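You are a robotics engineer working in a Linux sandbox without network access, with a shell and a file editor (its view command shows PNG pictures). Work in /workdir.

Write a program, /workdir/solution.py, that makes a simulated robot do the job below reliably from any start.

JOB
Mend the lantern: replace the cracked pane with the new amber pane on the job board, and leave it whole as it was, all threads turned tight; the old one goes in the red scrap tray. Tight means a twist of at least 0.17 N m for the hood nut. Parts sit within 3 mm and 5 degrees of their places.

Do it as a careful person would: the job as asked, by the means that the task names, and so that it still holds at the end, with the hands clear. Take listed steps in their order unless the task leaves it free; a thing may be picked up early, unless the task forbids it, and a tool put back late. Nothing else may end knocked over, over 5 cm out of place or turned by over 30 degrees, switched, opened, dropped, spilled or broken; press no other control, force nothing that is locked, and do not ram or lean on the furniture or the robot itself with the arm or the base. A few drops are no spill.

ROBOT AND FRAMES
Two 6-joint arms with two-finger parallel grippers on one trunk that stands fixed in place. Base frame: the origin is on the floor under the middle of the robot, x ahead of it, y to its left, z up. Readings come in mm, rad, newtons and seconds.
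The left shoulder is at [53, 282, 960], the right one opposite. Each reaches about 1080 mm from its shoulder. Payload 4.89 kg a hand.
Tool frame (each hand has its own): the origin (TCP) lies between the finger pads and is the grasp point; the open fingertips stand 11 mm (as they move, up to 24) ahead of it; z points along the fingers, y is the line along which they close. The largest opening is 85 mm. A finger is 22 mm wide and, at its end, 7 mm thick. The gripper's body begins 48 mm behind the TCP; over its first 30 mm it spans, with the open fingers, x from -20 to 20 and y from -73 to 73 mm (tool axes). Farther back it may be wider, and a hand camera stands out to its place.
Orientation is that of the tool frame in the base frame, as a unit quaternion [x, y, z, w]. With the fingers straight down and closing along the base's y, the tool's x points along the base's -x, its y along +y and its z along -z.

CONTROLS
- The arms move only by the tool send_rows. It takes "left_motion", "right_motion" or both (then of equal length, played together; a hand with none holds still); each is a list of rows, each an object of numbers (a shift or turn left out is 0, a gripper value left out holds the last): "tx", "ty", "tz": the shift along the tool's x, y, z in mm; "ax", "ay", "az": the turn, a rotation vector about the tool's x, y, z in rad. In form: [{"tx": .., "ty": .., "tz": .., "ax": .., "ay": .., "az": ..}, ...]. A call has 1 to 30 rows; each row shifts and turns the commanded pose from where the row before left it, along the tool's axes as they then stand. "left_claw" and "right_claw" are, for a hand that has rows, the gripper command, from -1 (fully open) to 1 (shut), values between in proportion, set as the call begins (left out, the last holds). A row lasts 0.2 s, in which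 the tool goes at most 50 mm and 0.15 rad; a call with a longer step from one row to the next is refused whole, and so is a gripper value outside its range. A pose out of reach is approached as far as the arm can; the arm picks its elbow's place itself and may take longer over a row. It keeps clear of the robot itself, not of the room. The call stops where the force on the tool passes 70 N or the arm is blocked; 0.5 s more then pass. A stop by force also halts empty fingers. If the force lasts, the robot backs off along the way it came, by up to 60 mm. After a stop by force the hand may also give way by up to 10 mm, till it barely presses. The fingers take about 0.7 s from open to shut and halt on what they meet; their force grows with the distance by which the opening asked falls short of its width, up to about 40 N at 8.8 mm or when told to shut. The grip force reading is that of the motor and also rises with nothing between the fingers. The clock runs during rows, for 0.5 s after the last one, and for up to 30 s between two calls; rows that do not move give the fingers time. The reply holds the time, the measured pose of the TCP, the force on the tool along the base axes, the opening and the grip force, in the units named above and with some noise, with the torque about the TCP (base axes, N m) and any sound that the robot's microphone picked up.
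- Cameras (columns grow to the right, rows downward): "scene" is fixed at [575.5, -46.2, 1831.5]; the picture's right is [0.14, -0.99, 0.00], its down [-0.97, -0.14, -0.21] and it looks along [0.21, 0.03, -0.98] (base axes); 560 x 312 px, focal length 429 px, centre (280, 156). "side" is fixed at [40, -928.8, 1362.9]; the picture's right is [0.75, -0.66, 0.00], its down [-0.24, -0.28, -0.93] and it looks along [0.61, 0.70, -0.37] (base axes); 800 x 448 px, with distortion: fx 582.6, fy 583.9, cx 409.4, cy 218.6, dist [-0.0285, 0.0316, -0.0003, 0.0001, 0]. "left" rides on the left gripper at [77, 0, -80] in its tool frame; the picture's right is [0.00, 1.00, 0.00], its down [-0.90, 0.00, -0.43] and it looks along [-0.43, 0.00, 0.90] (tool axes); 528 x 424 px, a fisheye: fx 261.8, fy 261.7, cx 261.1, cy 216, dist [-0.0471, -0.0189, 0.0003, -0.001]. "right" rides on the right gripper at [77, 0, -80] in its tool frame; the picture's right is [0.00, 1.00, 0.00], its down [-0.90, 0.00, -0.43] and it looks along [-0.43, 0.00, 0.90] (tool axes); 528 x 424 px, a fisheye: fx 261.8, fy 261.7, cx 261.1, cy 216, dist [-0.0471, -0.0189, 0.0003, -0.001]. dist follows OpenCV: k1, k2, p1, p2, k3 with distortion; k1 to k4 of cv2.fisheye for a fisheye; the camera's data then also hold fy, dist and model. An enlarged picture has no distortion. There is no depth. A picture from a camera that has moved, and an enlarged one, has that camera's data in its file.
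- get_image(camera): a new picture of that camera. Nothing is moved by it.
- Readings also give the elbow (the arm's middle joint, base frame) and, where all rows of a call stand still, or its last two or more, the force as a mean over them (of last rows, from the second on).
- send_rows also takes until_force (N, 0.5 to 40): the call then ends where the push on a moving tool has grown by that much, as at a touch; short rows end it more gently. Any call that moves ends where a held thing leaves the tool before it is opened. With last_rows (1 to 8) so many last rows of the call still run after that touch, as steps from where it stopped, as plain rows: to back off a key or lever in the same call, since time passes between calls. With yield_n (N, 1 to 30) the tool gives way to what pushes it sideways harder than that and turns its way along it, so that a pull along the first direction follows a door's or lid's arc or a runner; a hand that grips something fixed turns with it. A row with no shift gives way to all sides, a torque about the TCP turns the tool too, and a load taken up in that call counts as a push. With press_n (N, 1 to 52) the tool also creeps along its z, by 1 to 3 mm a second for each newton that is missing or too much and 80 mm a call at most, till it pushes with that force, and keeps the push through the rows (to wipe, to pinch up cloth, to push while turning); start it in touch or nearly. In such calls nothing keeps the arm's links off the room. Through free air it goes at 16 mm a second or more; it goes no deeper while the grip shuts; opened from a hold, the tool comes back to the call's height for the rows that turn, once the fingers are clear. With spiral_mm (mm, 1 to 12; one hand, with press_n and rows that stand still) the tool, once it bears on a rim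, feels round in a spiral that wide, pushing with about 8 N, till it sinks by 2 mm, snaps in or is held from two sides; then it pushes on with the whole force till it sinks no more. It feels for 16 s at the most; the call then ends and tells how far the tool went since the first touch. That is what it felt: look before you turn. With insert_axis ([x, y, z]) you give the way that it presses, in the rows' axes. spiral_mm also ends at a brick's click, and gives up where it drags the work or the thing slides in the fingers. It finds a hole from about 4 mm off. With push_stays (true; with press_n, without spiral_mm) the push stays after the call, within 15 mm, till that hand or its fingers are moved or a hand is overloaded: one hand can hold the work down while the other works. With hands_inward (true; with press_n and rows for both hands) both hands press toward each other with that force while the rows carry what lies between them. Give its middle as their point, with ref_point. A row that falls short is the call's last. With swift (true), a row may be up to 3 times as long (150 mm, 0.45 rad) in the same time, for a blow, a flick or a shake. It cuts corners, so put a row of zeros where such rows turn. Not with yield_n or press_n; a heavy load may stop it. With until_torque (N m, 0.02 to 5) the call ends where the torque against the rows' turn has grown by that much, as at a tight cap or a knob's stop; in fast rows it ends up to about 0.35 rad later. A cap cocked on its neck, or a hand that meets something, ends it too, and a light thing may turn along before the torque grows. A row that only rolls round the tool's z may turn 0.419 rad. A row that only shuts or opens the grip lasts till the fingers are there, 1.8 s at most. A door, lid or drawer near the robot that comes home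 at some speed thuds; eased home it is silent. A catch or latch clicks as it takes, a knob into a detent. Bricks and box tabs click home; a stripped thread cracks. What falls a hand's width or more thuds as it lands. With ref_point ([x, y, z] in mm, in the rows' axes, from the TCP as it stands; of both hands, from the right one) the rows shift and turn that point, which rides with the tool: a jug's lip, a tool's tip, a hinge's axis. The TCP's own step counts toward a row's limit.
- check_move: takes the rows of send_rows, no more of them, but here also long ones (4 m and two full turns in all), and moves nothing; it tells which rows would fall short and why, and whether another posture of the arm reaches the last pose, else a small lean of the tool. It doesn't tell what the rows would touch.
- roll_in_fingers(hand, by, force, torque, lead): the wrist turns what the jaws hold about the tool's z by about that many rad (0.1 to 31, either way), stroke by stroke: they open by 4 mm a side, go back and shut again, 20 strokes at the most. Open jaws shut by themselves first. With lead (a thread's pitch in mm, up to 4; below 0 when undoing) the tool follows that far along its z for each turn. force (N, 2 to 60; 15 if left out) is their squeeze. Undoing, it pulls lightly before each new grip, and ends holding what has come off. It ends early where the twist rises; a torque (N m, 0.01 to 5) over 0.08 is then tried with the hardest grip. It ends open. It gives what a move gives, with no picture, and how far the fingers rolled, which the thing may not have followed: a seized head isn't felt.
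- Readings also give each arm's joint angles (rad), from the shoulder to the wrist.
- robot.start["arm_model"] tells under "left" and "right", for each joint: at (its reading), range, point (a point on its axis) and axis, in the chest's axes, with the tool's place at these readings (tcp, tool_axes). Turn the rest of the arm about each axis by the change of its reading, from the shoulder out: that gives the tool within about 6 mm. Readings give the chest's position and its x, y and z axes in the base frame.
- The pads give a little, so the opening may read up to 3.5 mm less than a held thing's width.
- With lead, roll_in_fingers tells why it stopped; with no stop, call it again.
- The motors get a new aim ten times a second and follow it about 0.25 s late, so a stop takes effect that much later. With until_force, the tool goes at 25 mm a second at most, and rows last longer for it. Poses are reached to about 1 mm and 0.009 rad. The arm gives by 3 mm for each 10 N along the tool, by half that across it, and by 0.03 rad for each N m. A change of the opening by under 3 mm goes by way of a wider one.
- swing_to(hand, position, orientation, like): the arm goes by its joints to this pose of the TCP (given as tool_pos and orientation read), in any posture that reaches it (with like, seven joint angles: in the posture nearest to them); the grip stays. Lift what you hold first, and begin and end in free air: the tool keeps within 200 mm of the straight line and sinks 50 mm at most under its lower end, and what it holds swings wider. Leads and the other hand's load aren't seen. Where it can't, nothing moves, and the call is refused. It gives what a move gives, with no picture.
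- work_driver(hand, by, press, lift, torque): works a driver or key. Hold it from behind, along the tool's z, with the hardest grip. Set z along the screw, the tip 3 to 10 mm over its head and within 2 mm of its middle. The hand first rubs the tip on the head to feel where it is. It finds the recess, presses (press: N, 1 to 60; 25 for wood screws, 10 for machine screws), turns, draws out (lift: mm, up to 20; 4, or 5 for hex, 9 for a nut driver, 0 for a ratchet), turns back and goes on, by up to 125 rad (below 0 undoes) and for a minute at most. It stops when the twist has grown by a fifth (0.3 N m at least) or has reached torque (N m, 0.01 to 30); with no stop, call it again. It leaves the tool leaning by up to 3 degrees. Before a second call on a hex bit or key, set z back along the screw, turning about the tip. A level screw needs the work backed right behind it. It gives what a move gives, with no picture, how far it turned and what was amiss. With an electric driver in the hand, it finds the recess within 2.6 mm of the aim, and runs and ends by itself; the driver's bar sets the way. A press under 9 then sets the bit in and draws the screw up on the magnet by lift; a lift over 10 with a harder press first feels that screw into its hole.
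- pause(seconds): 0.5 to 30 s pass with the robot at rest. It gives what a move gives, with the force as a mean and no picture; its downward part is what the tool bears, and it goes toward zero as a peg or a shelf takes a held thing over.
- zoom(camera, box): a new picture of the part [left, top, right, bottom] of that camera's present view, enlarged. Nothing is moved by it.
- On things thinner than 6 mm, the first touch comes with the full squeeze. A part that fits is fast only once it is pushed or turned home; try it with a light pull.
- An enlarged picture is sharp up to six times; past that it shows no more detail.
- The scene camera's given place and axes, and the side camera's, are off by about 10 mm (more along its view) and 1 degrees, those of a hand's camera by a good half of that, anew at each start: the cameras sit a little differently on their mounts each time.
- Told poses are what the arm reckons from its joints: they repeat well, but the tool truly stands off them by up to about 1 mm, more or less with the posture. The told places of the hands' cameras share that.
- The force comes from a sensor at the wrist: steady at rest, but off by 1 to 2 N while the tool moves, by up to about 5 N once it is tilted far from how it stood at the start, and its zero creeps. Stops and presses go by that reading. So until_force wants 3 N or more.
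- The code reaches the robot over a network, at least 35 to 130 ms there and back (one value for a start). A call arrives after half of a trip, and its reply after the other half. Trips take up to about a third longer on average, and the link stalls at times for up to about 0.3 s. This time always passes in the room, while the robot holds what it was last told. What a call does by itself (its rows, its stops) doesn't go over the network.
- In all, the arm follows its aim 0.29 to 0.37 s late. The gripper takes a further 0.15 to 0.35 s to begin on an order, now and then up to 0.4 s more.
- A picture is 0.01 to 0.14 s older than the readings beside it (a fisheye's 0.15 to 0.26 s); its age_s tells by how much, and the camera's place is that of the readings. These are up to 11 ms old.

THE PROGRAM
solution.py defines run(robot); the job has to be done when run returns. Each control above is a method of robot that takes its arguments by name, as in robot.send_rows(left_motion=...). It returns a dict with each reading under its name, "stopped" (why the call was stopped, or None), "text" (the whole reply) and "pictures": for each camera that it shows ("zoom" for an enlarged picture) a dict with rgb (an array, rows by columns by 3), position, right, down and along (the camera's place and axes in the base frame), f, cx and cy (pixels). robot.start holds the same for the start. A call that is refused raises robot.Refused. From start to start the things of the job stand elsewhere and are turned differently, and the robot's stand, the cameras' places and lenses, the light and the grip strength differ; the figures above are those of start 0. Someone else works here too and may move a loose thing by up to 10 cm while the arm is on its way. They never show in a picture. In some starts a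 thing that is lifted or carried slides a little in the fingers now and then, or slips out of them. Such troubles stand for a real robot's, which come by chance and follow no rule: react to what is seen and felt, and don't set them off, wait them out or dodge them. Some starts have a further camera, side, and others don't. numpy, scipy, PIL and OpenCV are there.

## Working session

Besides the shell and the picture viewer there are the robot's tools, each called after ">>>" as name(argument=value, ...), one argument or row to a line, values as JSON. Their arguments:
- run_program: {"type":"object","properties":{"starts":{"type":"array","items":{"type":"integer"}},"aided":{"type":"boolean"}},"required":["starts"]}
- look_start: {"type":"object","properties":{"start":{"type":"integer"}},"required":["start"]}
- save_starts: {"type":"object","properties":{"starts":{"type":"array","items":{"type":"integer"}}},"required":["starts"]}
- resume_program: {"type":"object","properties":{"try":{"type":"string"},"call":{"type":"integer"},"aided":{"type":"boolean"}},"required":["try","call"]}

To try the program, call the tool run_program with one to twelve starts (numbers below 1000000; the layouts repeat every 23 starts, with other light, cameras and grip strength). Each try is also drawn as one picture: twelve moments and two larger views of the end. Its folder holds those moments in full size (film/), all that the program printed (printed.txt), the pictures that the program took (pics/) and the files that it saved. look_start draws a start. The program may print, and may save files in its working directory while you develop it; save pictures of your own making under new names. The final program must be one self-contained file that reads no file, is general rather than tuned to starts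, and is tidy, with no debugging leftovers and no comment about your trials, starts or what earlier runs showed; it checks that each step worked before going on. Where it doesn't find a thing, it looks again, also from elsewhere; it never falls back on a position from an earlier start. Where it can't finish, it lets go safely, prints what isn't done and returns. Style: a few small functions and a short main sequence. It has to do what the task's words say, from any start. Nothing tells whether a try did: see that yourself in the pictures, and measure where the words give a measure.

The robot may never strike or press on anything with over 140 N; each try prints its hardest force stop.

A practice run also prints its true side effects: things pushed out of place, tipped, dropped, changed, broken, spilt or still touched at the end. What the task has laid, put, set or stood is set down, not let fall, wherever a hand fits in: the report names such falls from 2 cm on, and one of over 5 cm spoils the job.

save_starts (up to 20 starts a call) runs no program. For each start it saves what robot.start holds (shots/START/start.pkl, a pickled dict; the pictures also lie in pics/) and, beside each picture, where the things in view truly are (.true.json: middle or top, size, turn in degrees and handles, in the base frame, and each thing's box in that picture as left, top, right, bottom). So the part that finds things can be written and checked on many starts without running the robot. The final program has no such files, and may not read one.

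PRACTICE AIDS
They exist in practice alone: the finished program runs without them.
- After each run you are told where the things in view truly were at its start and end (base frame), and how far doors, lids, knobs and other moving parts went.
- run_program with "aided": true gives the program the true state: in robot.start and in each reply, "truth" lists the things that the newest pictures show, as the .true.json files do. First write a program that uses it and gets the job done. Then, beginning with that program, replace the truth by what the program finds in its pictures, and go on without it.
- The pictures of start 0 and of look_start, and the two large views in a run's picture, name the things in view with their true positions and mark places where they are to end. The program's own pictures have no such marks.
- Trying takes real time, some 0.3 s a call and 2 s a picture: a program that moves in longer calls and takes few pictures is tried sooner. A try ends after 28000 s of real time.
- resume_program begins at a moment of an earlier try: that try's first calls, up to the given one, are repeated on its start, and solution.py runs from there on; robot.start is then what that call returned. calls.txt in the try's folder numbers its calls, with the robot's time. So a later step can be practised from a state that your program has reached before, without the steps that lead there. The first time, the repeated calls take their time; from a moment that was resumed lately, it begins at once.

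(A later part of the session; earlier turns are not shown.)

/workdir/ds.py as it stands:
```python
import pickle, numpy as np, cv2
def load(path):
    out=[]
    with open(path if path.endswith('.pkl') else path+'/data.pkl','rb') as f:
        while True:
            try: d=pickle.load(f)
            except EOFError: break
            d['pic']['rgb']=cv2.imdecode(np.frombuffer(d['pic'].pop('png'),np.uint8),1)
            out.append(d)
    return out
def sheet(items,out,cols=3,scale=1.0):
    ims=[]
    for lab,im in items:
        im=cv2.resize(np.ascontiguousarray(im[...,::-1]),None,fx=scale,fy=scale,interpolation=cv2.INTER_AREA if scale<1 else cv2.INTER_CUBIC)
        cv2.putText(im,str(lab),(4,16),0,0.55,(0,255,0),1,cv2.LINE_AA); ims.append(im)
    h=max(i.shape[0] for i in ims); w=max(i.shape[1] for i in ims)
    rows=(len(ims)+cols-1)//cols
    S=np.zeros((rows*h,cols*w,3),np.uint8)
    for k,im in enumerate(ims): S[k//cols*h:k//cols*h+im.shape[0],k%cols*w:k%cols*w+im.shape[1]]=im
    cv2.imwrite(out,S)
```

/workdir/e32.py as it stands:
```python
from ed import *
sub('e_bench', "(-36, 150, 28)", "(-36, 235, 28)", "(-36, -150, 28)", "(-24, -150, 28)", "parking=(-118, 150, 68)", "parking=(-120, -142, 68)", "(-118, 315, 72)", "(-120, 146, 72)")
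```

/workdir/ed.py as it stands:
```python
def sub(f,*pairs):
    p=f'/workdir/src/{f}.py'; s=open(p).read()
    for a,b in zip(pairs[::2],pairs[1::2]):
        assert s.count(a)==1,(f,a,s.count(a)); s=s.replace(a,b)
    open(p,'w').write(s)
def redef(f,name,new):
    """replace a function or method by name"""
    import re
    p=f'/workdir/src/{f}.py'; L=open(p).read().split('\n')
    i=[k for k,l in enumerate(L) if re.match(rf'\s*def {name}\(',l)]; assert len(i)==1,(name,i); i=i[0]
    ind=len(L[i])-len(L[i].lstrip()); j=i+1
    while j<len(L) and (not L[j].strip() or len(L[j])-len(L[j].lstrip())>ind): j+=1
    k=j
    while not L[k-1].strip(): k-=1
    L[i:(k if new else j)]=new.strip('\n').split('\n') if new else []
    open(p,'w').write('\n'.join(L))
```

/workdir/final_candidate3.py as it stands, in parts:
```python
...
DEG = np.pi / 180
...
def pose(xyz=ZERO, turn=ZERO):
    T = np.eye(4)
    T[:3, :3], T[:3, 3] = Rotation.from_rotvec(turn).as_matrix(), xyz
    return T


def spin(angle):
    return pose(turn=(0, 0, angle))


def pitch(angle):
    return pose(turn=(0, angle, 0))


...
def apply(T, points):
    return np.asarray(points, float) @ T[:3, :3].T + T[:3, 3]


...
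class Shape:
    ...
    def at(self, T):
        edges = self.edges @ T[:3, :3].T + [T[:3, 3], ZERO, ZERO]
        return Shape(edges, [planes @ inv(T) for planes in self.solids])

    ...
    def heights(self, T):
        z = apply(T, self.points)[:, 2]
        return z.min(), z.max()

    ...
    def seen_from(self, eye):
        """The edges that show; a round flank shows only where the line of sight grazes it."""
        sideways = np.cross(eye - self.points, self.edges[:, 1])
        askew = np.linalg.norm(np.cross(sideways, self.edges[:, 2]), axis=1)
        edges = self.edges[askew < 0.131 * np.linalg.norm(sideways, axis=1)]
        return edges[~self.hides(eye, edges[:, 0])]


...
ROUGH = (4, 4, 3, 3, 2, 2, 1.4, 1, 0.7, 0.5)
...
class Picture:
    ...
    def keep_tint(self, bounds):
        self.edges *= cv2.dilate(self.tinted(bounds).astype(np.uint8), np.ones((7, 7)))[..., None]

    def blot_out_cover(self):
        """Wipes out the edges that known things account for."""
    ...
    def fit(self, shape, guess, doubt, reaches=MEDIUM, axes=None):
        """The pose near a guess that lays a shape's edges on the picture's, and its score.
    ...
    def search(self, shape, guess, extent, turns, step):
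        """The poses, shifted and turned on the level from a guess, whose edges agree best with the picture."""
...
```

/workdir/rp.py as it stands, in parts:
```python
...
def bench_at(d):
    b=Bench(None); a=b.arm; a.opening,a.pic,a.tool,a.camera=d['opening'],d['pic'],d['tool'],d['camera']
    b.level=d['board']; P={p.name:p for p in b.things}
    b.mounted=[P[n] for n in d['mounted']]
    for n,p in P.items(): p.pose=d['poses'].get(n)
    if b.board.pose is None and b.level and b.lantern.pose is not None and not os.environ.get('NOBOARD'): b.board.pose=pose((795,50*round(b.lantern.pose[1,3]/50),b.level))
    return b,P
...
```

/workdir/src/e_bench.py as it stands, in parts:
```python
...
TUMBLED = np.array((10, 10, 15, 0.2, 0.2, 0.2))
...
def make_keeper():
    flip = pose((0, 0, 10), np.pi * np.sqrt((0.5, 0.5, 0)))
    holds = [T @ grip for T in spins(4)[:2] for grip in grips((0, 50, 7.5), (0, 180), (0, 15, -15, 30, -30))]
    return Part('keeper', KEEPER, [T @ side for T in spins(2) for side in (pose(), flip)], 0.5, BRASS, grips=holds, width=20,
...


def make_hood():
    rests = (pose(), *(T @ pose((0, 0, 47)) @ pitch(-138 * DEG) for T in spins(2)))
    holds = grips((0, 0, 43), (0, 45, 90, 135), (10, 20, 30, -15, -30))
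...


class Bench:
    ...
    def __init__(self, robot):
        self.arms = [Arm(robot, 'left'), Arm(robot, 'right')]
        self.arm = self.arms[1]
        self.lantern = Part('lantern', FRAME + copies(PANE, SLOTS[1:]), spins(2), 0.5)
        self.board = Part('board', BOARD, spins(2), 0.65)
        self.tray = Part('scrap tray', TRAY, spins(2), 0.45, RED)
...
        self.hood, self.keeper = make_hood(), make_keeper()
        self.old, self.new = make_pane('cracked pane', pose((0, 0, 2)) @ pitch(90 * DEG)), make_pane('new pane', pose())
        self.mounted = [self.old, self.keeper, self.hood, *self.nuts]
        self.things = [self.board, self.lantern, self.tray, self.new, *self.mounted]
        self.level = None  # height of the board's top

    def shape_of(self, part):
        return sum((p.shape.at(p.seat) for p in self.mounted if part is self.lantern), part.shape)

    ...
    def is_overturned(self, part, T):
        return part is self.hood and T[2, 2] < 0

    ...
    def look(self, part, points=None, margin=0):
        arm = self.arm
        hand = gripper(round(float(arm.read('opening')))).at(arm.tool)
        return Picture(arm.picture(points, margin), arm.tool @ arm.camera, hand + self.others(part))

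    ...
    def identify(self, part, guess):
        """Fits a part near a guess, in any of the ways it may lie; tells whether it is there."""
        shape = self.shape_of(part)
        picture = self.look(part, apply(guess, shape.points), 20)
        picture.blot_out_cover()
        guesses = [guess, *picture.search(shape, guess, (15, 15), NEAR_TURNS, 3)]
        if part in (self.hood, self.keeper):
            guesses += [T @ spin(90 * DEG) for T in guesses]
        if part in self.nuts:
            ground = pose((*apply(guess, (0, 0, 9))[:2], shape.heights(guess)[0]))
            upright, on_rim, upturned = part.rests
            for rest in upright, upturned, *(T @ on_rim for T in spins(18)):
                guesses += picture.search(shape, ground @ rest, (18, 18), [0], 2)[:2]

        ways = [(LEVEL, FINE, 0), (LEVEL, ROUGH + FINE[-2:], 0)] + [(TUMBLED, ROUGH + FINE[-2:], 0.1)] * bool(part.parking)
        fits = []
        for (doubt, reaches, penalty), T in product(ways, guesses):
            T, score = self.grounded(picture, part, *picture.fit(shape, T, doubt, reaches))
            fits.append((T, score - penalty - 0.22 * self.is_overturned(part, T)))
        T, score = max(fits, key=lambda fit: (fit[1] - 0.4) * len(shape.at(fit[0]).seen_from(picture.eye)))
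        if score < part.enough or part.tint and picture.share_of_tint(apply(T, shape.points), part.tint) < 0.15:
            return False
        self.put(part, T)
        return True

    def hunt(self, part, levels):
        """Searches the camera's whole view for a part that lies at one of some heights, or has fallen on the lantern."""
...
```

```bash
cd /workdir && grep -h "^  held" runs/03[1-4]_*/log.txt runs/045_*/log.txt | awk '{n=$2; if($3=="nut"||$3=="pane"){n=$2$3; s=$5}else s=$4; printf "%s %.1f\n", n, int(s*10)/10}' | sort | uniq -c | awk '{printf "%s %s:%s  ", $2,$3,$1} END{print ""}'; cat > e33.py <<'E'
from ed import *
sub('e_bench', "(-36, 235, 28)", "(-36, 150, 28)", "parking=(-120, -142, 68)", "parking=(-126, -135, 60)", "(-120, 146, 72)", "(-118, 315, 72)",
    "score - penalty - 0.22 * self.is_overturned(part, T)", "score - max(penalty, 0.22 * self.is_overturned(part, T))")
redef('e_bench', 'hunt', '''    def hunt(self, part, areas):
        """Searches the camera's whole view for a part, in areas given as middle pose, extent, turns and doubt."""
        shape, picture = self.shape_of(part), self.look(part)
        picture.blot_out_cover()
        if part.tint:
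            picture.keep_tint(part.tint)
        fits = [picture.fit(shape, T, doubt, ROUGH) for middle, extent, turns, doubt in areas
                for T in picture.search(shape, middle, extent, turns, 5)]
        fits.sort(key=lambda fit: -merit(shape, picture, *fit))
        return any(self.identify(part, T) for T, score in fits[:4] if score > 0.2)
''')
E
cat > h1.py <<'E'
"""offline: do tilted searches find the leaning / hanging plates?"""
from rp import *
import multiprocessing as mp
CASES=[('045_start141','keeper'),('045_start144','keeper'),('045_start145','keeper'),('045_start146','keeper'),('045_start147','keeper'),('045_start151','hood'),
       ('046_start130','keeper'),('046_start132','keeper'),('046_start137','keeper'),('046_start133','hood'),('046_start136','hood'),('046_start139','hood')]
TN={'hood':'lantern hood','keeper':'brass keeper'}
def job(a):
    run,name,k=a
    D=load('runs/'+run); W=[d for d in D if d['pic'].get('model')=='fisheye' and 'hunt' in d['tag']][-6:]
    tr=[t for d in D[-40:] for t in d['truth'] or [] if t['name']==TN[name]][-1]
    d=W[k]; b,P=bench_at(d); part=P[name]; shape=part.shape
    pic=b.look(part); pic.blot_out_cover()
    if part.tint: pic.keep_tint(part.tint)
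    t=time.time(); fits=[]
    for tilt in TILTS if name=='hood' else TILTS[:3]:
        for corner in (0,45):
            rest=pitch(tilt*DEG)@spin(corner*DEG)
            mid=pose(b.lantern.pose[:3,3]+(0,0,6-shape.heights(rest)[0]))@rest
            for T in pic.search(shape,mid,(168,168),np.arange(0,360,9)*DEG,7):
                F,s=pic.fit(shape,T,TUMBLED,(6,5)+ROUGH); fits.append((F,s,T,tilt,corner))
    def err(T):
        Q=apply(T,shape.points); c=apply(T,(0,0,26 if name=='hood' else 5))
        return np.linalg.norm(c-tr['centre']), np.arccos(abs(T[2,2]) if name=='keeper' else T[2,2])/DEG
    fits.sort(key=lambda f:-f[1])
    rel=(d['tool'][:2,3]-b.lantern.pose[:2,3]).round()
    return f"{run[4:]} {name} view {rel} tilt {tr.get('tilt')} {time.time()-t:.0f}s "+' | '.join(f"{s:.2f} e{err(F)[0]:.0f} t{err(F)[1]:.0f} n{len(shape.at(F).seen_from(pic.eye))}" for F,s,T,ti,co in fits[:3])
TILTS=(25,50,72,108,130,155)
if __name__=='__main__':
    with mp.Pool(4) as p:
        for r in p.imap(job,[(r,n,k) for r,n in CASES for k in (0,1,2,3)]): print(r,flush=True)
E
nproc; OMP_NUM_THREADS=1 timeout 560 python3 h1.py
```

```text
farnut 0.7:8  farnut 0.8:12  farnut 0.9:2  hood 0.1:4  hood 0.2:6  hood 0.6:13  hood 0.7:15  hood 0.8:2  keeper 0.6:2  keeper 0.7:28  keeper 0.8:1  nearnut 0.7:6  nearnut 0.8:19  nearnut 0.9:1  newpane 0.8:30  newpane 0.9:7  
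2
start141 keeper view [-60.  87.] tilt 77 12s 0.37 e59 t19 n322 | 0.37 e65 t72 n285 | 0.35 e80 t26 n318
start141 keeper view [-30. 220.] tilt 77 12s 0.37 e55 t78 n292 | 0.36 e27 t70 n320 | 0.36 e121 t41 n294
start141 keeper view [-161.    0.] tilt 77 12s 0.75 e49 t68 n184 | 0.66 e55 t68 n264 | 0.36 e56 t74 n292
start141 keeper view [ -29. -221.] tilt 77 12s 0.50 e41 t70 n298 | 0.43 e52 t56 n293 | 0.42 e99 t52 n306
start144 keeper view [-104.   36.] tilt 75 11s 0.80 e2 t75 n327 | 0.52 e28 t73 n329 | 0.38 e105 t49 n264
start144 keeper view [ -30. -221.] tilt 75 10s 0.83 e51 t63 n293 | 0.52 e28 t56 n267 | 0.51 e42 t54 n310
start144 keeper view [-160.    0.] tilt 75 10s 0.80 e1 t75 n314 | 0.43 e9 t67 n316 | 0.38 e38 t48 n326
start144 keeper view [-31. 220.] tilt 75 10s 0.72 e4 t74 n330 | 0.54 e57 t37 n322 | 0.54 e53 t31 n322
start145 keeper view [-76. 106.] tilt 76 8s 0.56 e49 t68 n330 | 0.42 e82 t50 n262 | 0.39 e33 t56 n331
start145 keeper view [-30. 221.] tilt 76 8s 0.78 e3 t76 n329 | 0.37 e122 t46 n293 | 0.37 e60 t25 n331
start145 keeper view [-160.    0.] tilt 76 8s 0.57 e39 t75 n293 | 0.50 e39 t70 n329 | 0.40 e112 t75 n264
start145 keeper view [ -31. -219.] tilt 76 8s 0.48 e17 t57 n286 | 0.42 e32 t72 n292 | 0.41 e22 t72 n264
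start146 keeper view [-46. -32.] tilt 77 8s 0.70 e2 t77 n292 | 0.33 e46 t72 n293 | 0.32 e175 t23 n326
start146 keeper view [ -30. -220.] tilt 77 8s 0.89 e27 t65 n264 | 0.70 e62 t63 n293 | 0.54 e58 t68 n292
start146 keeper view [-161.    0.] tilt 77 9s 0.78 e63 t72 n139 | 0.74 e50 t74 n264 | 0.50 e6 t74 n316
start146 keeper view [-29. 219.] tilt 77 8s 0.69 e4 t76 n329 | 0.46 e69 t44 n332 | 0.42 e122 t45 n262
start147 keeper view [-46.  69.] tilt 76 10s 0.83 e67 t69 n264 | 0.72 e53 t68 n128 | 0.48 e43 t70 n316
start147 keeper view [-31. 220.] tilt 76 10s 0.69 e6 t75 n330 | 0.42 e119 t46 n292 | 0.39 e27 t65 n331
start147 keeper view [-161.    0.] tilt 76 10s 0.46 e43 t71 n327 | 0.45 e105 t71 n264 | 0.41 e67 t71 n292
start147 keeper view [ -31. -219.] tilt 76 10s 0.47 e45 t74 n318 | 0.46 e89 t49 n264 | 0.44 e24 t72 n262
start151 hood view [-60.  68.] tilt 33 18s 0.73 e3 t32 n267 | 0.51 e44 t154 n204 | 0.47 e45 t156 n204
start151 hood view [-30. 220.] tilt 33 18s 0.93 e50 t147 n204 | 0.93 e50 t146 n204 | 0.83 e3 t33 n272
start151 hood view [-160.    0.] tilt 33 18s 0.54 e51 t153 n204 | 0.49 e139 t146 n204 | 0.42 e125 t26 n232
start151 hood view [ -31. -221.] tilt 33 18s 0.53 e329 t135 n239 | 0.53 e158 t18 n272 | 0.52 e149 t155 n204
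start130 keeper view [-77. 164.] tilt 76 7s 0.48 e43 t47 n323 | 0.44 e126 t50 n293 | 0.41 e101 t48 n210
start130 keeper view [-30. 220.] tilt 76 8s 0.45 e50 t59 n331 | 0.45 e71 t24 n330 | 0.42 e42 t53 n320
start130 keeper view [-160.   -0.] tilt 76 8s 0.72 e9 t76 n322 | 0.59 e156 t77 n149 | 0.48 e107 t77 n292
start130 keeper view [ -28. -219.] tilt 76 7s 0.66 e125 t41 n269 | 0.36 e133 t50 n292 | 0.35 e45 t76 n93
start132 keeper view [-67. 139.] tilt 76 7s 0.42 e35 t71 n235 | 0.42 e48 t68 n330 | 0.41 e70 t14 n322
start132 keeper view [-30. 220.] tilt 76 7s 0.54 e38 t69 n320 | 0.53 e43 t60 n301 | 0.41 e75 t22 n330
start132 keeper view [-160.   -0.] tilt 76 8s 0.43 e100 t66 n264 | 0.40 e117 t75 n141 | 0.37 e66 t30 n327
start132 keeper view [ -35. -221.] tilt 76 8s 0.44 e59 t77 n262 | 0.39 e81 t50 n262 | 0.37 e87 t48 n292
start137 keeper view [-69. 140.] tilt 77 8s 0.57 e97 t56 n204 | 0.41 e23 t61 n331 | 0.37 e82 t51 n263
start137 keeper view [-30. 220.] tilt 77 8s 0.42 e57 t72 n132 | 0.35 e61 t24 n330 | 0.34 e81 t59 n293
start137 keeper view [-161.   -0.] tilt 77 8s 0.39 e74 t82 n264 | 0.36 e22 t71 n330 | 0.34 e98 t85 n292
start137 keeper view [ -29. -220.] tilt 77 8s 0.65 e25 t73 n264 | 0.55 e35 t73 n293 | 0.42 e68 t72 n264
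start133 hood view [-76.  53.] tilt 61 15s 0.45 e294 t54 n244 | 0.44 e83 t132 n190 | 0.41 e78 t153 n169
start133 hood view [ -29. -220.] tilt 61 16s 0.43 e132 t157 n204 | 0.41 e29 t76 n214 | 0.40 e145 t29 n266
start133 hood view [-160.    1.] tilt 61 15s 0.49 e118 t153 n215 | 0.40 e103 t27 n272 | 0.38 e110 t16 n229
start133 hood view [-30. 220.] tilt 61 16s 0.89 e51 t120 n204 | 0.87 e51 t120 n204 | 0.81 e3 t60 n272
start136 hood view [-64.  55.] tilt 147 16s 0.53 e371 t50 n222 | 0.47 e26 t147 n169 | 0.47 e10 t149 n169
start136 hood view [-30. 220.] tilt 147 15s 0.63 e146 t151 n170 | 0.56 e19 t155 n204 | 0.49 e220 t105 n244
start136 hood view [-159.   -1.] tilt 147 15s 0.64 e18 t153 n204 | 0.64 e189 t153 n204 | 0.55 e16 t152 n170
start136 hood view [ -31. -220.] tilt 147 15s 0.55 e208 t158 n169 | 0.45 e336 t109 n204 | 0.45 e274 t68 n244
start139 hood view [-122.  108.] tilt 147 15s 0.52 e120 t158 n169 | 0.50 e15 t154 n204 | 0.42 e39 t130 n204
start139 hood view [ -29. -220.] tilt 147 15s 0.66 e198 t105 n242 | 0.57 e219 t75 n212 | 0.46 e210 t23 n273
start139 hood view [-159.    1.] tilt 147 15s 0.62 e11 t156 n204 | 0.61 e15 t155 n204 | 0.49 e37 t24 n265
start139 hood view [-30. 220.] tilt 147 14s 0.51 e134 t32 n237 | 0.48 e25 t147 n169 | 0.48 e143 t160 n204
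```

```bash
cd /workdir && ls && wc -l src/* final_candidate3.py && cat mk.sh ed.py && cat e33.py
```

```text
__pycache__
cov.py
cov2.py
ds.py
e1.py
e10.py
e11.py
e12.py
e13.py
e14.py
e15.py
e16.py
e17.py
e18.py
e19.py
e2.py
e20.py
e21.py
e22.py
e23.py
e24.py
e25.py
e26.py
e27.py
e28.py
e29.py
e3.py
e30.py
e31.py
e32.py
e33.py
e4.py
e5.py
e6.py
e7.py
e8.py
e9.py
ed.py
final_candidate.py
final_candidate2.py
final_candidate3.py
fp.py
fp2.py
h1.py
h130.py
hany.py
hdrop.py
hdrop2.py
hdrop3.py
lg.sh
lib.py
mk.sh
mont.py
old
pics
pv.py
res.py
rp.py
runs
shots
solution.py
src
st.py
start0
summ.py
t1.py
t10.py
t11.py
t12.py
t13.py
t14.py
t15.py
t16.py
t17.py
t18.py
t19.py
t2.py
t20.py
t21.py
t22.py
t23.py
t24.py
t3.py
t30.py
t31.py
t32.py
t33.py
t34.py
t35.py
t4.py
t5.py
t6.py
t7.py
t8.py
t9.py
u1.py
u2.py
u3.py
u4.py
u5.py
u6.py
v
v1.py
vt.py
    86 src/a_geom.py
   108 src/b_shapes.py
   156 src/c_vision.py
   110 src/d_arm.py
    70 src/dbg.py
   306 src/e_bench.py
   435 src/f_job.py
  1189 final_candidate3.py
  2460 total
#!/bin/bash
cd /workdir; cat src/[a-f]_*.py > solution.py; [ "$1" = final ] || cat src/dbg.py >> solution.py; python3 -m py_compile solution.py && wc -l solution.py
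def sub(f,*pairs):
    p=f'/workdir/src/{f}.py'; s=open(p).read()
    for a,b in zip(pairs[::2],pairs[1::2]):
        assert s.count(a)==1,(f,a,s.count(a)); s=s.replace(a,b)
    open(p,'w').write(s)
def redef(f,name,new):
    """replace a function or method by name"""
    import re
    p=f'/workdir/src/{f}.py'; L=open(p).read().split('\n')
    i=[k for k,l in enumerate(L) if re.match(rf'\s*def {name}\(',l)]; assert len(i)==1,(name,i); i=i[0]
    ind=len(L[i])-len(L[i].lstrip()); j=i+1
    while j<len(L) and (not L[j].strip() or len(L[j])-len(L[j].lstrip())>ind): j+=1
    k=j
    while not L[k-1].strip(): k-=1
    L[i:(k if new else j)]=new.strip('\n').split('\n') if new else []
    open(p,'w').write('\n'.join(L))
from ed import *
sub('e_bench', "(-36, 235, 28)", "(-36, 150, 28)", "parking=(-120, -142, 68)", "parking=(-126, -135, 60)", "(-120, 146, 72)", "(-118, 315, 72)",
    "score - penalty - 0.22 * self.is_overturned(part, T)", "score - max(penalty, 0.22 * self.is_overturned(part, T))")
redef('e_bench', 'hunt', '''    def hunt(self, part, areas):
        """Searches the camera's whole view for a part, in areas given as middle pose, extent, turns and doubt."""
        shape, picture = self.shape_of(part), self.look(part)
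        picture.blot_out_cover()
        if part.tint:
            picture.keep_tint(part.tint)
        fits = [picture.fit(shape, T, doubt, ROUGH) for middle, extent, turns, doubt in areas
                for T in picture.search(shape, middle, extent, turns, 5)]
        fits.sort(key=lambda fit: -merit(shape, picture, *fit))
        return any(self.identify(part, T) for T, score in fits[:4] if score > 0.2)
''')
```

```bash
cd /workdir && cat src/e_bench.py
```

```text
# ---------------------------------------------------------------- the things on the bench

RESTING = np.array((3, 3, 0.1, 0.001, 0.001, 0.05))
LEVEL = np.array((10, 10, 15, 0.002, 0.002, 0.1))
TUMBLED = np.array((10, 10, 15, 0.2, 0.2, 0.2))
UNCALIBRATED = np.array((10, 10, 20, 0.02, 0.02, 0.1))
IN_HAND = np.array((1, 1, 4, 0.01, 0.01, 0.01))
BRASS, AMBER, RED = ((0.05, 0.45), (0.4, 1.3)), ((0.35, 0.5), (0.8, 2.5)), ((0.55, -0.1), (1.3, 0.35))
VIEWPOINTS = ((0, 220), (-130, 0), (0, -220), (-60, -350), (-60, 350))
NEAR_TURNS, ALL_TURNS = np.arange(-12, 13, 4) * DEG, np.arange(-90, 90, 6) * DEG

Way = namedtuple('Way', 'arm grip start goal')


@dataclass(eq=False)
class Part:
    name: str
    shape: Shape
    twins: list                 # own poses in which it looks and works the same
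    enough: float               # the least score of a true fit
    tint: tuple = None          # bounds of its colour, where that tells it from the rest
    rests: tuple = (pose(),)    # the ways it can lie, the right one first
    grips: list = ()            # tool poses in its own frame
    width: float = 0            # between the fingers
    seat: np.ndarray = None     # its place in the lantern
    depth: float = 0            # how far it slides into its seat
    parking: tuple = None       # where to put it by, from the lantern, and how much room it takes
    odd_grips: list = ()        # for tight corners
    pose: np.ndarray = None
    fell_at: np.ndarray = None


def grips(point, yaws, leans):
    return [hand_pose(point, yaw * DEG, lean * DEG) for yaw in yaws for lean in leans]


def make_nut(name, seat, parking):
    rests = (pose(), pose((-9, 0, 12.2)) @ pitch(90 * DEG), pose((0, 0, 14)) @ pitch(180 * DEG))
    leans = (0, 15, -15, 25, -25, 30, 35, -35, 55, -55, 90, -90, 180)
    holds = grips((0, 0, 9), [0], leans) + grips((-5.5, 0, 9), [0], [-145])
    skews = [pose((x, 0, 0), (0, 0, twist * DEG)) for x in (0, 7, -7) for twist in (0, 20, -20)]
    on_rim = grips((0, 0, 9), [0], (55, -55, 75, -75, 90, -90, 105, -105, 125, -125))
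    odd = grips((0, 0, 9), [0], (150, -150, 165, -165)) + [grip @ skew for grip in on_rim for skew in skews]
    return Part(name, NUT, spins(24), 0.6, BRASS, rests, holds, 24.5, seat, 5, parking, odd)


def make_pane(name, rest):
    holds = grips((0, 0, 90), [90], (0, 5, 10, 15, 20, 25, 30))
    return Part(name, PANE, spins(2), 0.45, AMBER, (rest,), holds, 4, SLOTS[0], 116)


def make_keeper():
    flip = pose((0, 0, 10), np.pi * np.sqrt((0.5, 0.5, 0)))
    holds = [T @ grip for T in spins(4)[:2] for grip in grips((0, 50, 7.5), (0, 180), (0, 15, -15, 30, -30))]
    return Part('keeper', KEEPER, [T @ side for T in spins(2) for side in (pose(), flip)], 0.5, BRASS, grips=holds, width=20,
                seat=pose((0, 0, 132)), depth=19, parking=(-120, -142, 68))


def make_hood():
    rests = (pose(), *(T @ pose((0, 0, 47)) @ pitch(-138 * DEG) for T in spins(2)))
    holds = grips((0, 0, 43), (0, 45, 90, 135), (10, 20, 30, -15, -30))
    return Part('hood', HOOD, spins(2), 0.5, None, rests, holds, 23.5, pose((0, 0, 142)), 9, (-120, 146, 72))


class Bench:
    """What is known of the things on the bench, and the ways to look at them and to reach them."""

    def __init__(self, robot):
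        self.arms = [Arm(robot, 'left'), Arm(robot, 'right')]
        self.arm = self.arms[1]
        self.lantern = Part('lantern', FRAME + copies(PANE, SLOTS[1:]), spins(2), 0.5)
        self.board = Part('board', BOARD, spins(2), 0.65)
        self.tray = Part('scrap tray', TRAY, spins(2), 0.45, RED)
        self.nuts = [make_nut('near nut', STUDS[0], (-36, 235, 28)), make_nut('far nut', STUDS[1], (-24, -150, 28))]
        self.hood, self.keeper = make_hood(), make_keeper()
        self.old, self.new = make_pane('cracked pane', pose((0, 0, 2)) @ pitch(90 * DEG)), make_pane('new pane', pose())
        self.mounted = [self.old, self.keeper, self.hood, *self.nuts]
        self.things = [self.board, self.lantern, self.tray, self.new, *self.mounted]
        self.level = None  # height of the board's top

    def shape_of(self, part):
        return sum((p.shape.at(p.seat) for p in self.mounted if part is self.lantern), part.shape)

    def others(self, part):
        skipped = [part, *self.mounted] if part is self.lantern else [part]
        return sum((p.shape.at(p.pose) for p in self.things if p not in skipped and p.pose is not None), Shape())

    def put(self, part, T):
        part.pose, part.fell_at = T, None
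        for inner in self.mounted if part is self.lantern else []:
            self.put(inner, T @ inner.seat)

    def is_overturned(self, part, T):
        return part is self.hood and T[2, 2] < 0

    def ground(self, point):
        """Height of the board under a point, or of the bench beside it."""
        inside = np.array([(*point[:2], self.level - BOARD_THICKNESS / 2)])
        on_board = self.board.pose is None or BOARD.at(self.board.pose).contains(inside)
        return self.level if on_board else self.level - BOARD_THICKNESS

    # -- moving

    def over(self, T, part=None, hold=None):
        """A tool pose raised till the fingers, and a part in them, would pass over everything."""
        hand = gripper(0) if hold is None else gripper(0) + part.shape.at(hold)
        ceiling = self.others(part).points[:, 2].max(initial=0) + 15
        return lifted(T, max(0, ceiling - hand.heights(T)[0]))

    def travel(self, arm, T, opening=None):
        """Up, across and warily down to a pose; the other arm steps aside."""
        if arm is not self.arm:
            self.rest()
            self.arm = arm
        load = (arm.part, arm.hold) if arm.part else ()
        up, above, roll = self.over(arm.aim, *load), self.over(T, *load), arm.roll(T) - arm.roll(arm.aim)
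        turned = arc(up, up[:3, 3], roll / 2)[-1]
        halfway = max(turned, self.over(hand_pose(up[:3, 3], yaw_of(turned)), *load), key=arm.spare_reach)
        arm.move(up, *[halfway] * bool(abs(roll) > 120 * DEG), above, still=1, opening=opening)
        if distance(arm.tool, above) > 10:
            arm.aim = arm.tool
            raise Trouble(f'the {arm.name} arm fell short')
        if distance(above, T) > 1 and arm.follow(line(above, T, 12), still=2, until_force=8):
            raise Trouble(f'the {arm.name} hand met something on its way down')

    def rest(self):
        self.travel(self.arm, hand_pose(self.arm.shoulder + (480, -80 * self.arm.side, 100), 0))

    def clears(self, part, T):
        """Whether the hand can come straight down to a pose, with the wrist between the board's ends and so off the walls."""
        if abs(apply(T, WRIST_JOINT)[1] - self.lantern.pose[1, 3]) > BOARD_LENGTH / 2:
            return False
        things = self.others(part) + block(4000, 4000, 0, self.ground(T[:3, 3]) - 3)
        hands = ((gripper(part.width + 16) + WRIST).at(lifted(T, rise)) for rise in range(0, 160, 20))
        return not any(things.contains(hand.points) or hand.contains(things.points) for hand in hands)

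    def easiest(self, arm, part, places, grip):
        """The least strain with which an arm holds a part at one of some places: strain, place and twin."""
        ways = [(arm.strain(T @ twin @ grip), T, twin) for T in places for twin in part.twins]
        for strain, T, twin in sorted((way for way in ways if way[0] < np.inf), key=lambda way: way[0]):
            tool = grasp(part, T @ twin, grip)
            in_reach = arm.spare_reach(self.over(tool, part, inv(grip))) > 10
            if in_reach and distance(tool, T @ twin @ grip) < 9 and self.clears(part, tool):
                return strain, T, twin
        return np.inf, None, None

    def plan(self, part, start, goals, holds=None):
        """The easiest way to carry a part from a pose to one of some goals, or None."""
        least, way = np.inf, None
        for arm in self.arms:
            for grip in part.grips if holds is None else holds:
                first, _, before = self.easiest(arm, part, [start], grip)
                second, goal, after = self.easiest(arm, part, goals if first < least else [], grip)
                if first + second < least:
                    least, way = first + second, Way(arm, after @ grip, start @ before @ inv(after), goal)
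        return way

    # -- looking

    def view(self, point, arm=None):
        """Takes a camera over a point, or as near to that as an arm reaches."""
        arms = [arm] if arm else sorted(self.arms, key=lambda a: a is not self.arm)
        for back in range(30, 600, 40):
            for arm in arms:
                for lean in np.arange(0, 21, 5) * DEG:
                    T = self.over(hand_pose((point[0] - back, point[1], self.level + 230), 0, lean))
                    if arm.spare_reach(T) > 15:
                        return self.travel(arm, T, 85)
        raise Trouble('no arm reaches a place to look from')

    def viewpoints(self):
        return [self.lantern.pose[:3, 3] + (x, y * self.arm.side, 0) for x, y in VIEWPOINTS]

    def look(self, part, points=None, margin=0):
        arm = self.arm
        hand = gripper(round(float(arm.read('opening')))).at(arm.tool)
        return Picture(arm.picture(points, margin), arm.tool @ arm.camera, hand + self.others(part))

    def sight(self, part, slack=0):
        """Fits a resting part where it is thought to be; tells whether it is there."""
        T, score = self.look(part, apply(part.pose, part.shape.points), 8).fit(part.shape, part.pose, RESTING)
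        if score < part.enough - slack:
            return False
        self.put(part, T)
        return True

    def sight_held(self):
        """Measures how the held part sits in the fingers."""
        arm, part = self.arm, self.arm.part
        picture = self.look(part, apply(arm.tool @ arm.hold, part.shape.points), 8)
        guesses = [arm.tool @ pose((0, 0, slide)) @ arm.hold for slide in (0, 4, 8)]
        fits = (picture.fit(part.shape, T, IN_HAND, axes=arm.tool @ pose((0, 0, GRIP_AHEAD))) for T in guesses)
        T, score = best(fits, guesses[0], 0.005)
        if score > part.enough:
            arm.hold = inv(arm.tool) @ T

    def sight_stud(self, seat):
        """Where the nut of a stud is to sit."""
        guess = self.lantern.pose @ seat
        picture = self.look(self.arm.part, guess[None, :3, 3], 16)
        fits = (picture.fit(STUD, T, RESTING, FINE) for T in [guess, *picture.search(STUD, guess, (6, 6), [0], 1)[:2]])
        T, score = best(fits, guess, 0.03)
        return (T if score > 0.5 else guess)[:3, 3]

    def sight_studs(self):
        """Sharpens the lantern's pose by its two studs."""
        a, b = (self.sight_stud(seat) for seat in STUDS)
        self.put(self.lantern, pose((*(a + b)[:2] / 2, self.level), (0, 0, np.arctan2(*(b - a)[1::-1]) + 45 * DEG)))

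    def grounded(self, picture, part, T, score):
        """Slides a fit along the line of sight onto the ground, unless it may lie on something else."""
        if self.level is None:
            return T, score
        shape = self.shape_of(part)
        middle = apply(T, shape.points).mean(0)
        afloat, ray = min(T[2, 3], shape.heights(T)[0]) - self.ground(middle), middle - picture.eye
        if afloat < 7 or part.seat is None or self.ground(middle) < self.level:
            T, resting = picture.fit(shape, pose(-afloat * ray / ray[2]) @ T, RESTING, FINE)
            return T, max(resting, score - 0.03 * abs(afloat))
        return T, score if afloat < 35 or distance(T, self.lantern.pose, 2) < 110 else 0

    def identify(self, part, guess):
        """Fits a part near a guess, in any of the ways it may lie; tells whether it is there."""
        shape = self.shape_of(part)
        picture = self.look(part, apply(guess, shape.points), 20)
        picture.blot_out_cover()
        guesses = [guess, *picture.search(shape, guess, (15, 15), NEAR_TURNS, 3)]
        if part in (self.hood, self.keeper):
            guesses += [T @ spin(90 * DEG) for T in guesses]
        if part in self.nuts:
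            ground = pose((*apply(guess, (0, 0, 9))[:2], shape.heights(guess)[0]))
            upright, on_rim, upturned = part.rests
            for rest in upright, upturned, *(T @ on_rim for T in spins(18)):
                guesses += picture.search(shape, ground @ rest, (18, 18), [0], 2)[:2]

        ways = [(LEVEL, FINE, 0), (LEVEL, ROUGH + FINE[-2:], 0)] + [(TUMBLED, ROUGH + FINE[-2:], 0.1)] * bool(part.parking)
        fits = []
        for (doubt, reaches, penalty), T in product(ways, guesses):
            T, score = self.grounded(picture, part, *picture.fit(shape, T, doubt, reaches))
            fits.append((T, score - penalty - 0.22 * self.is_overturned(part, T)))
        T, score = max(fits, key=lambda fit: (fit[1] - 0.4) * len(shape.at(fit[0]).seen_from(picture.eye)))
        if score < part.enough or part.tint and picture.share_of_tint(apply(T, shape.points), part.tint) < 0.15:
            return False
        self.put(part, T)
        return True

    def hunt(self, part, levels):
        """Searches the camera's whole view for a part that lies at one of some heights, or has fallen on the lantern."""
        shape, picture = self.shape_of(part), self.look(part)
        picture.blot_out_cover()
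        if part.tint:
            picture.keep_tint(part.tint)
        rests, turns = (part.rests[:1], [0]) if part in self.nuts else (part.rests, ALL_TURNS)
        areas = [(pose((*picture.eye[:2] + (100, 0), z)) @ rest, (220, 300), LEVEL) for z in levels for rest in rests]
        if part.parking:
            areas.append((lifted(self.lantern.pose, 144), (75, 75), TUMBLED))
        fits = [(T, picture.fit(shape, T, doubt, ROUGH)[1]) for middle, extent, doubt in areas
                for T in picture.search(shape, middle, extent, turns, 5)]
        return any(self.identify(part, T) for T, score in sorted(fits, key=lambda fit: -fit[1])[:4] if score > 0.2)

    def search_round(self, part):
        """Hunts for a part from one viewpoint after another."""
        first = [] if part.fell_at is None else [part.fell_at[:3, 3]]
        for point in first + self.viewpoints():
            self.view(point)
            if self.hunt(part, [self.level]):
                return
        raise Trouble(f'cannot find the {part.name}')

    def locate(self, part, arm=None):
        """Looks for a part where it is thought to be, and if it is not there, all round."""
        if part in self.mounted:
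            self.locate(self.lantern)
            if self.sight(part) and distance(part.pose, self.lantern.pose @ part.seat) < 3:
                return
            self.mounted.remove(part)
        if part.pose is not None:
            self.view(part.pose[:3, 3], arm)
            if self.identify(part, part.pose):
                return
        self.search_round(part)

    def free_spots(self, part):
        """Places on the bare board with room for a part, the nearest to its parking place first."""
        x, y, room = part.parking
        wish = self.lantern.pose[:3, 3] + (x, y, 0)
        grid = wish + np.stack(np.meshgrid(*[np.arange(-600, 601, 4)] * 2, 0), -1)[:, :, 0]
        by_lantern = np.linalg.norm(grid - self.lantern.pose[:3, 3], axis=2) < 180
        for point in wish + (60, 0, 0), *self.viewpoints():
            self.view(point)
            patches = self.look(part).patches(grid.reshape(-1, 3)).reshape(by_lantern.shape)
            bare = patches == 1 + np.bincount(patches[by_lantern], minlength=2)[1:].argmax()
            roomy, spots = binary_erosion(bare, np.ones((3, 3)), room // 4), []
            for spot in sorted(grid[roomy], key=lambda p: np.linalg.norm(p - wish)):
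                if len(spots) < 6 and all(np.linalg.norm(spot - other) > 25 for other in spots):
                    spots.append(spot)
            if spots:
                return [pose(spot) for spot in spots]
        raise Trouble(f'no room for the {part.name} on the board')


def grasp(part, T, grip):
    """The tool pose of a grip, raised so that the fingertips clear what the part stands on."""
    return lifted(T @ grip, max(0, part.shape.heights(T)[0] + 1.5 - gripper(0).heights(T @ grip)[0]))
```

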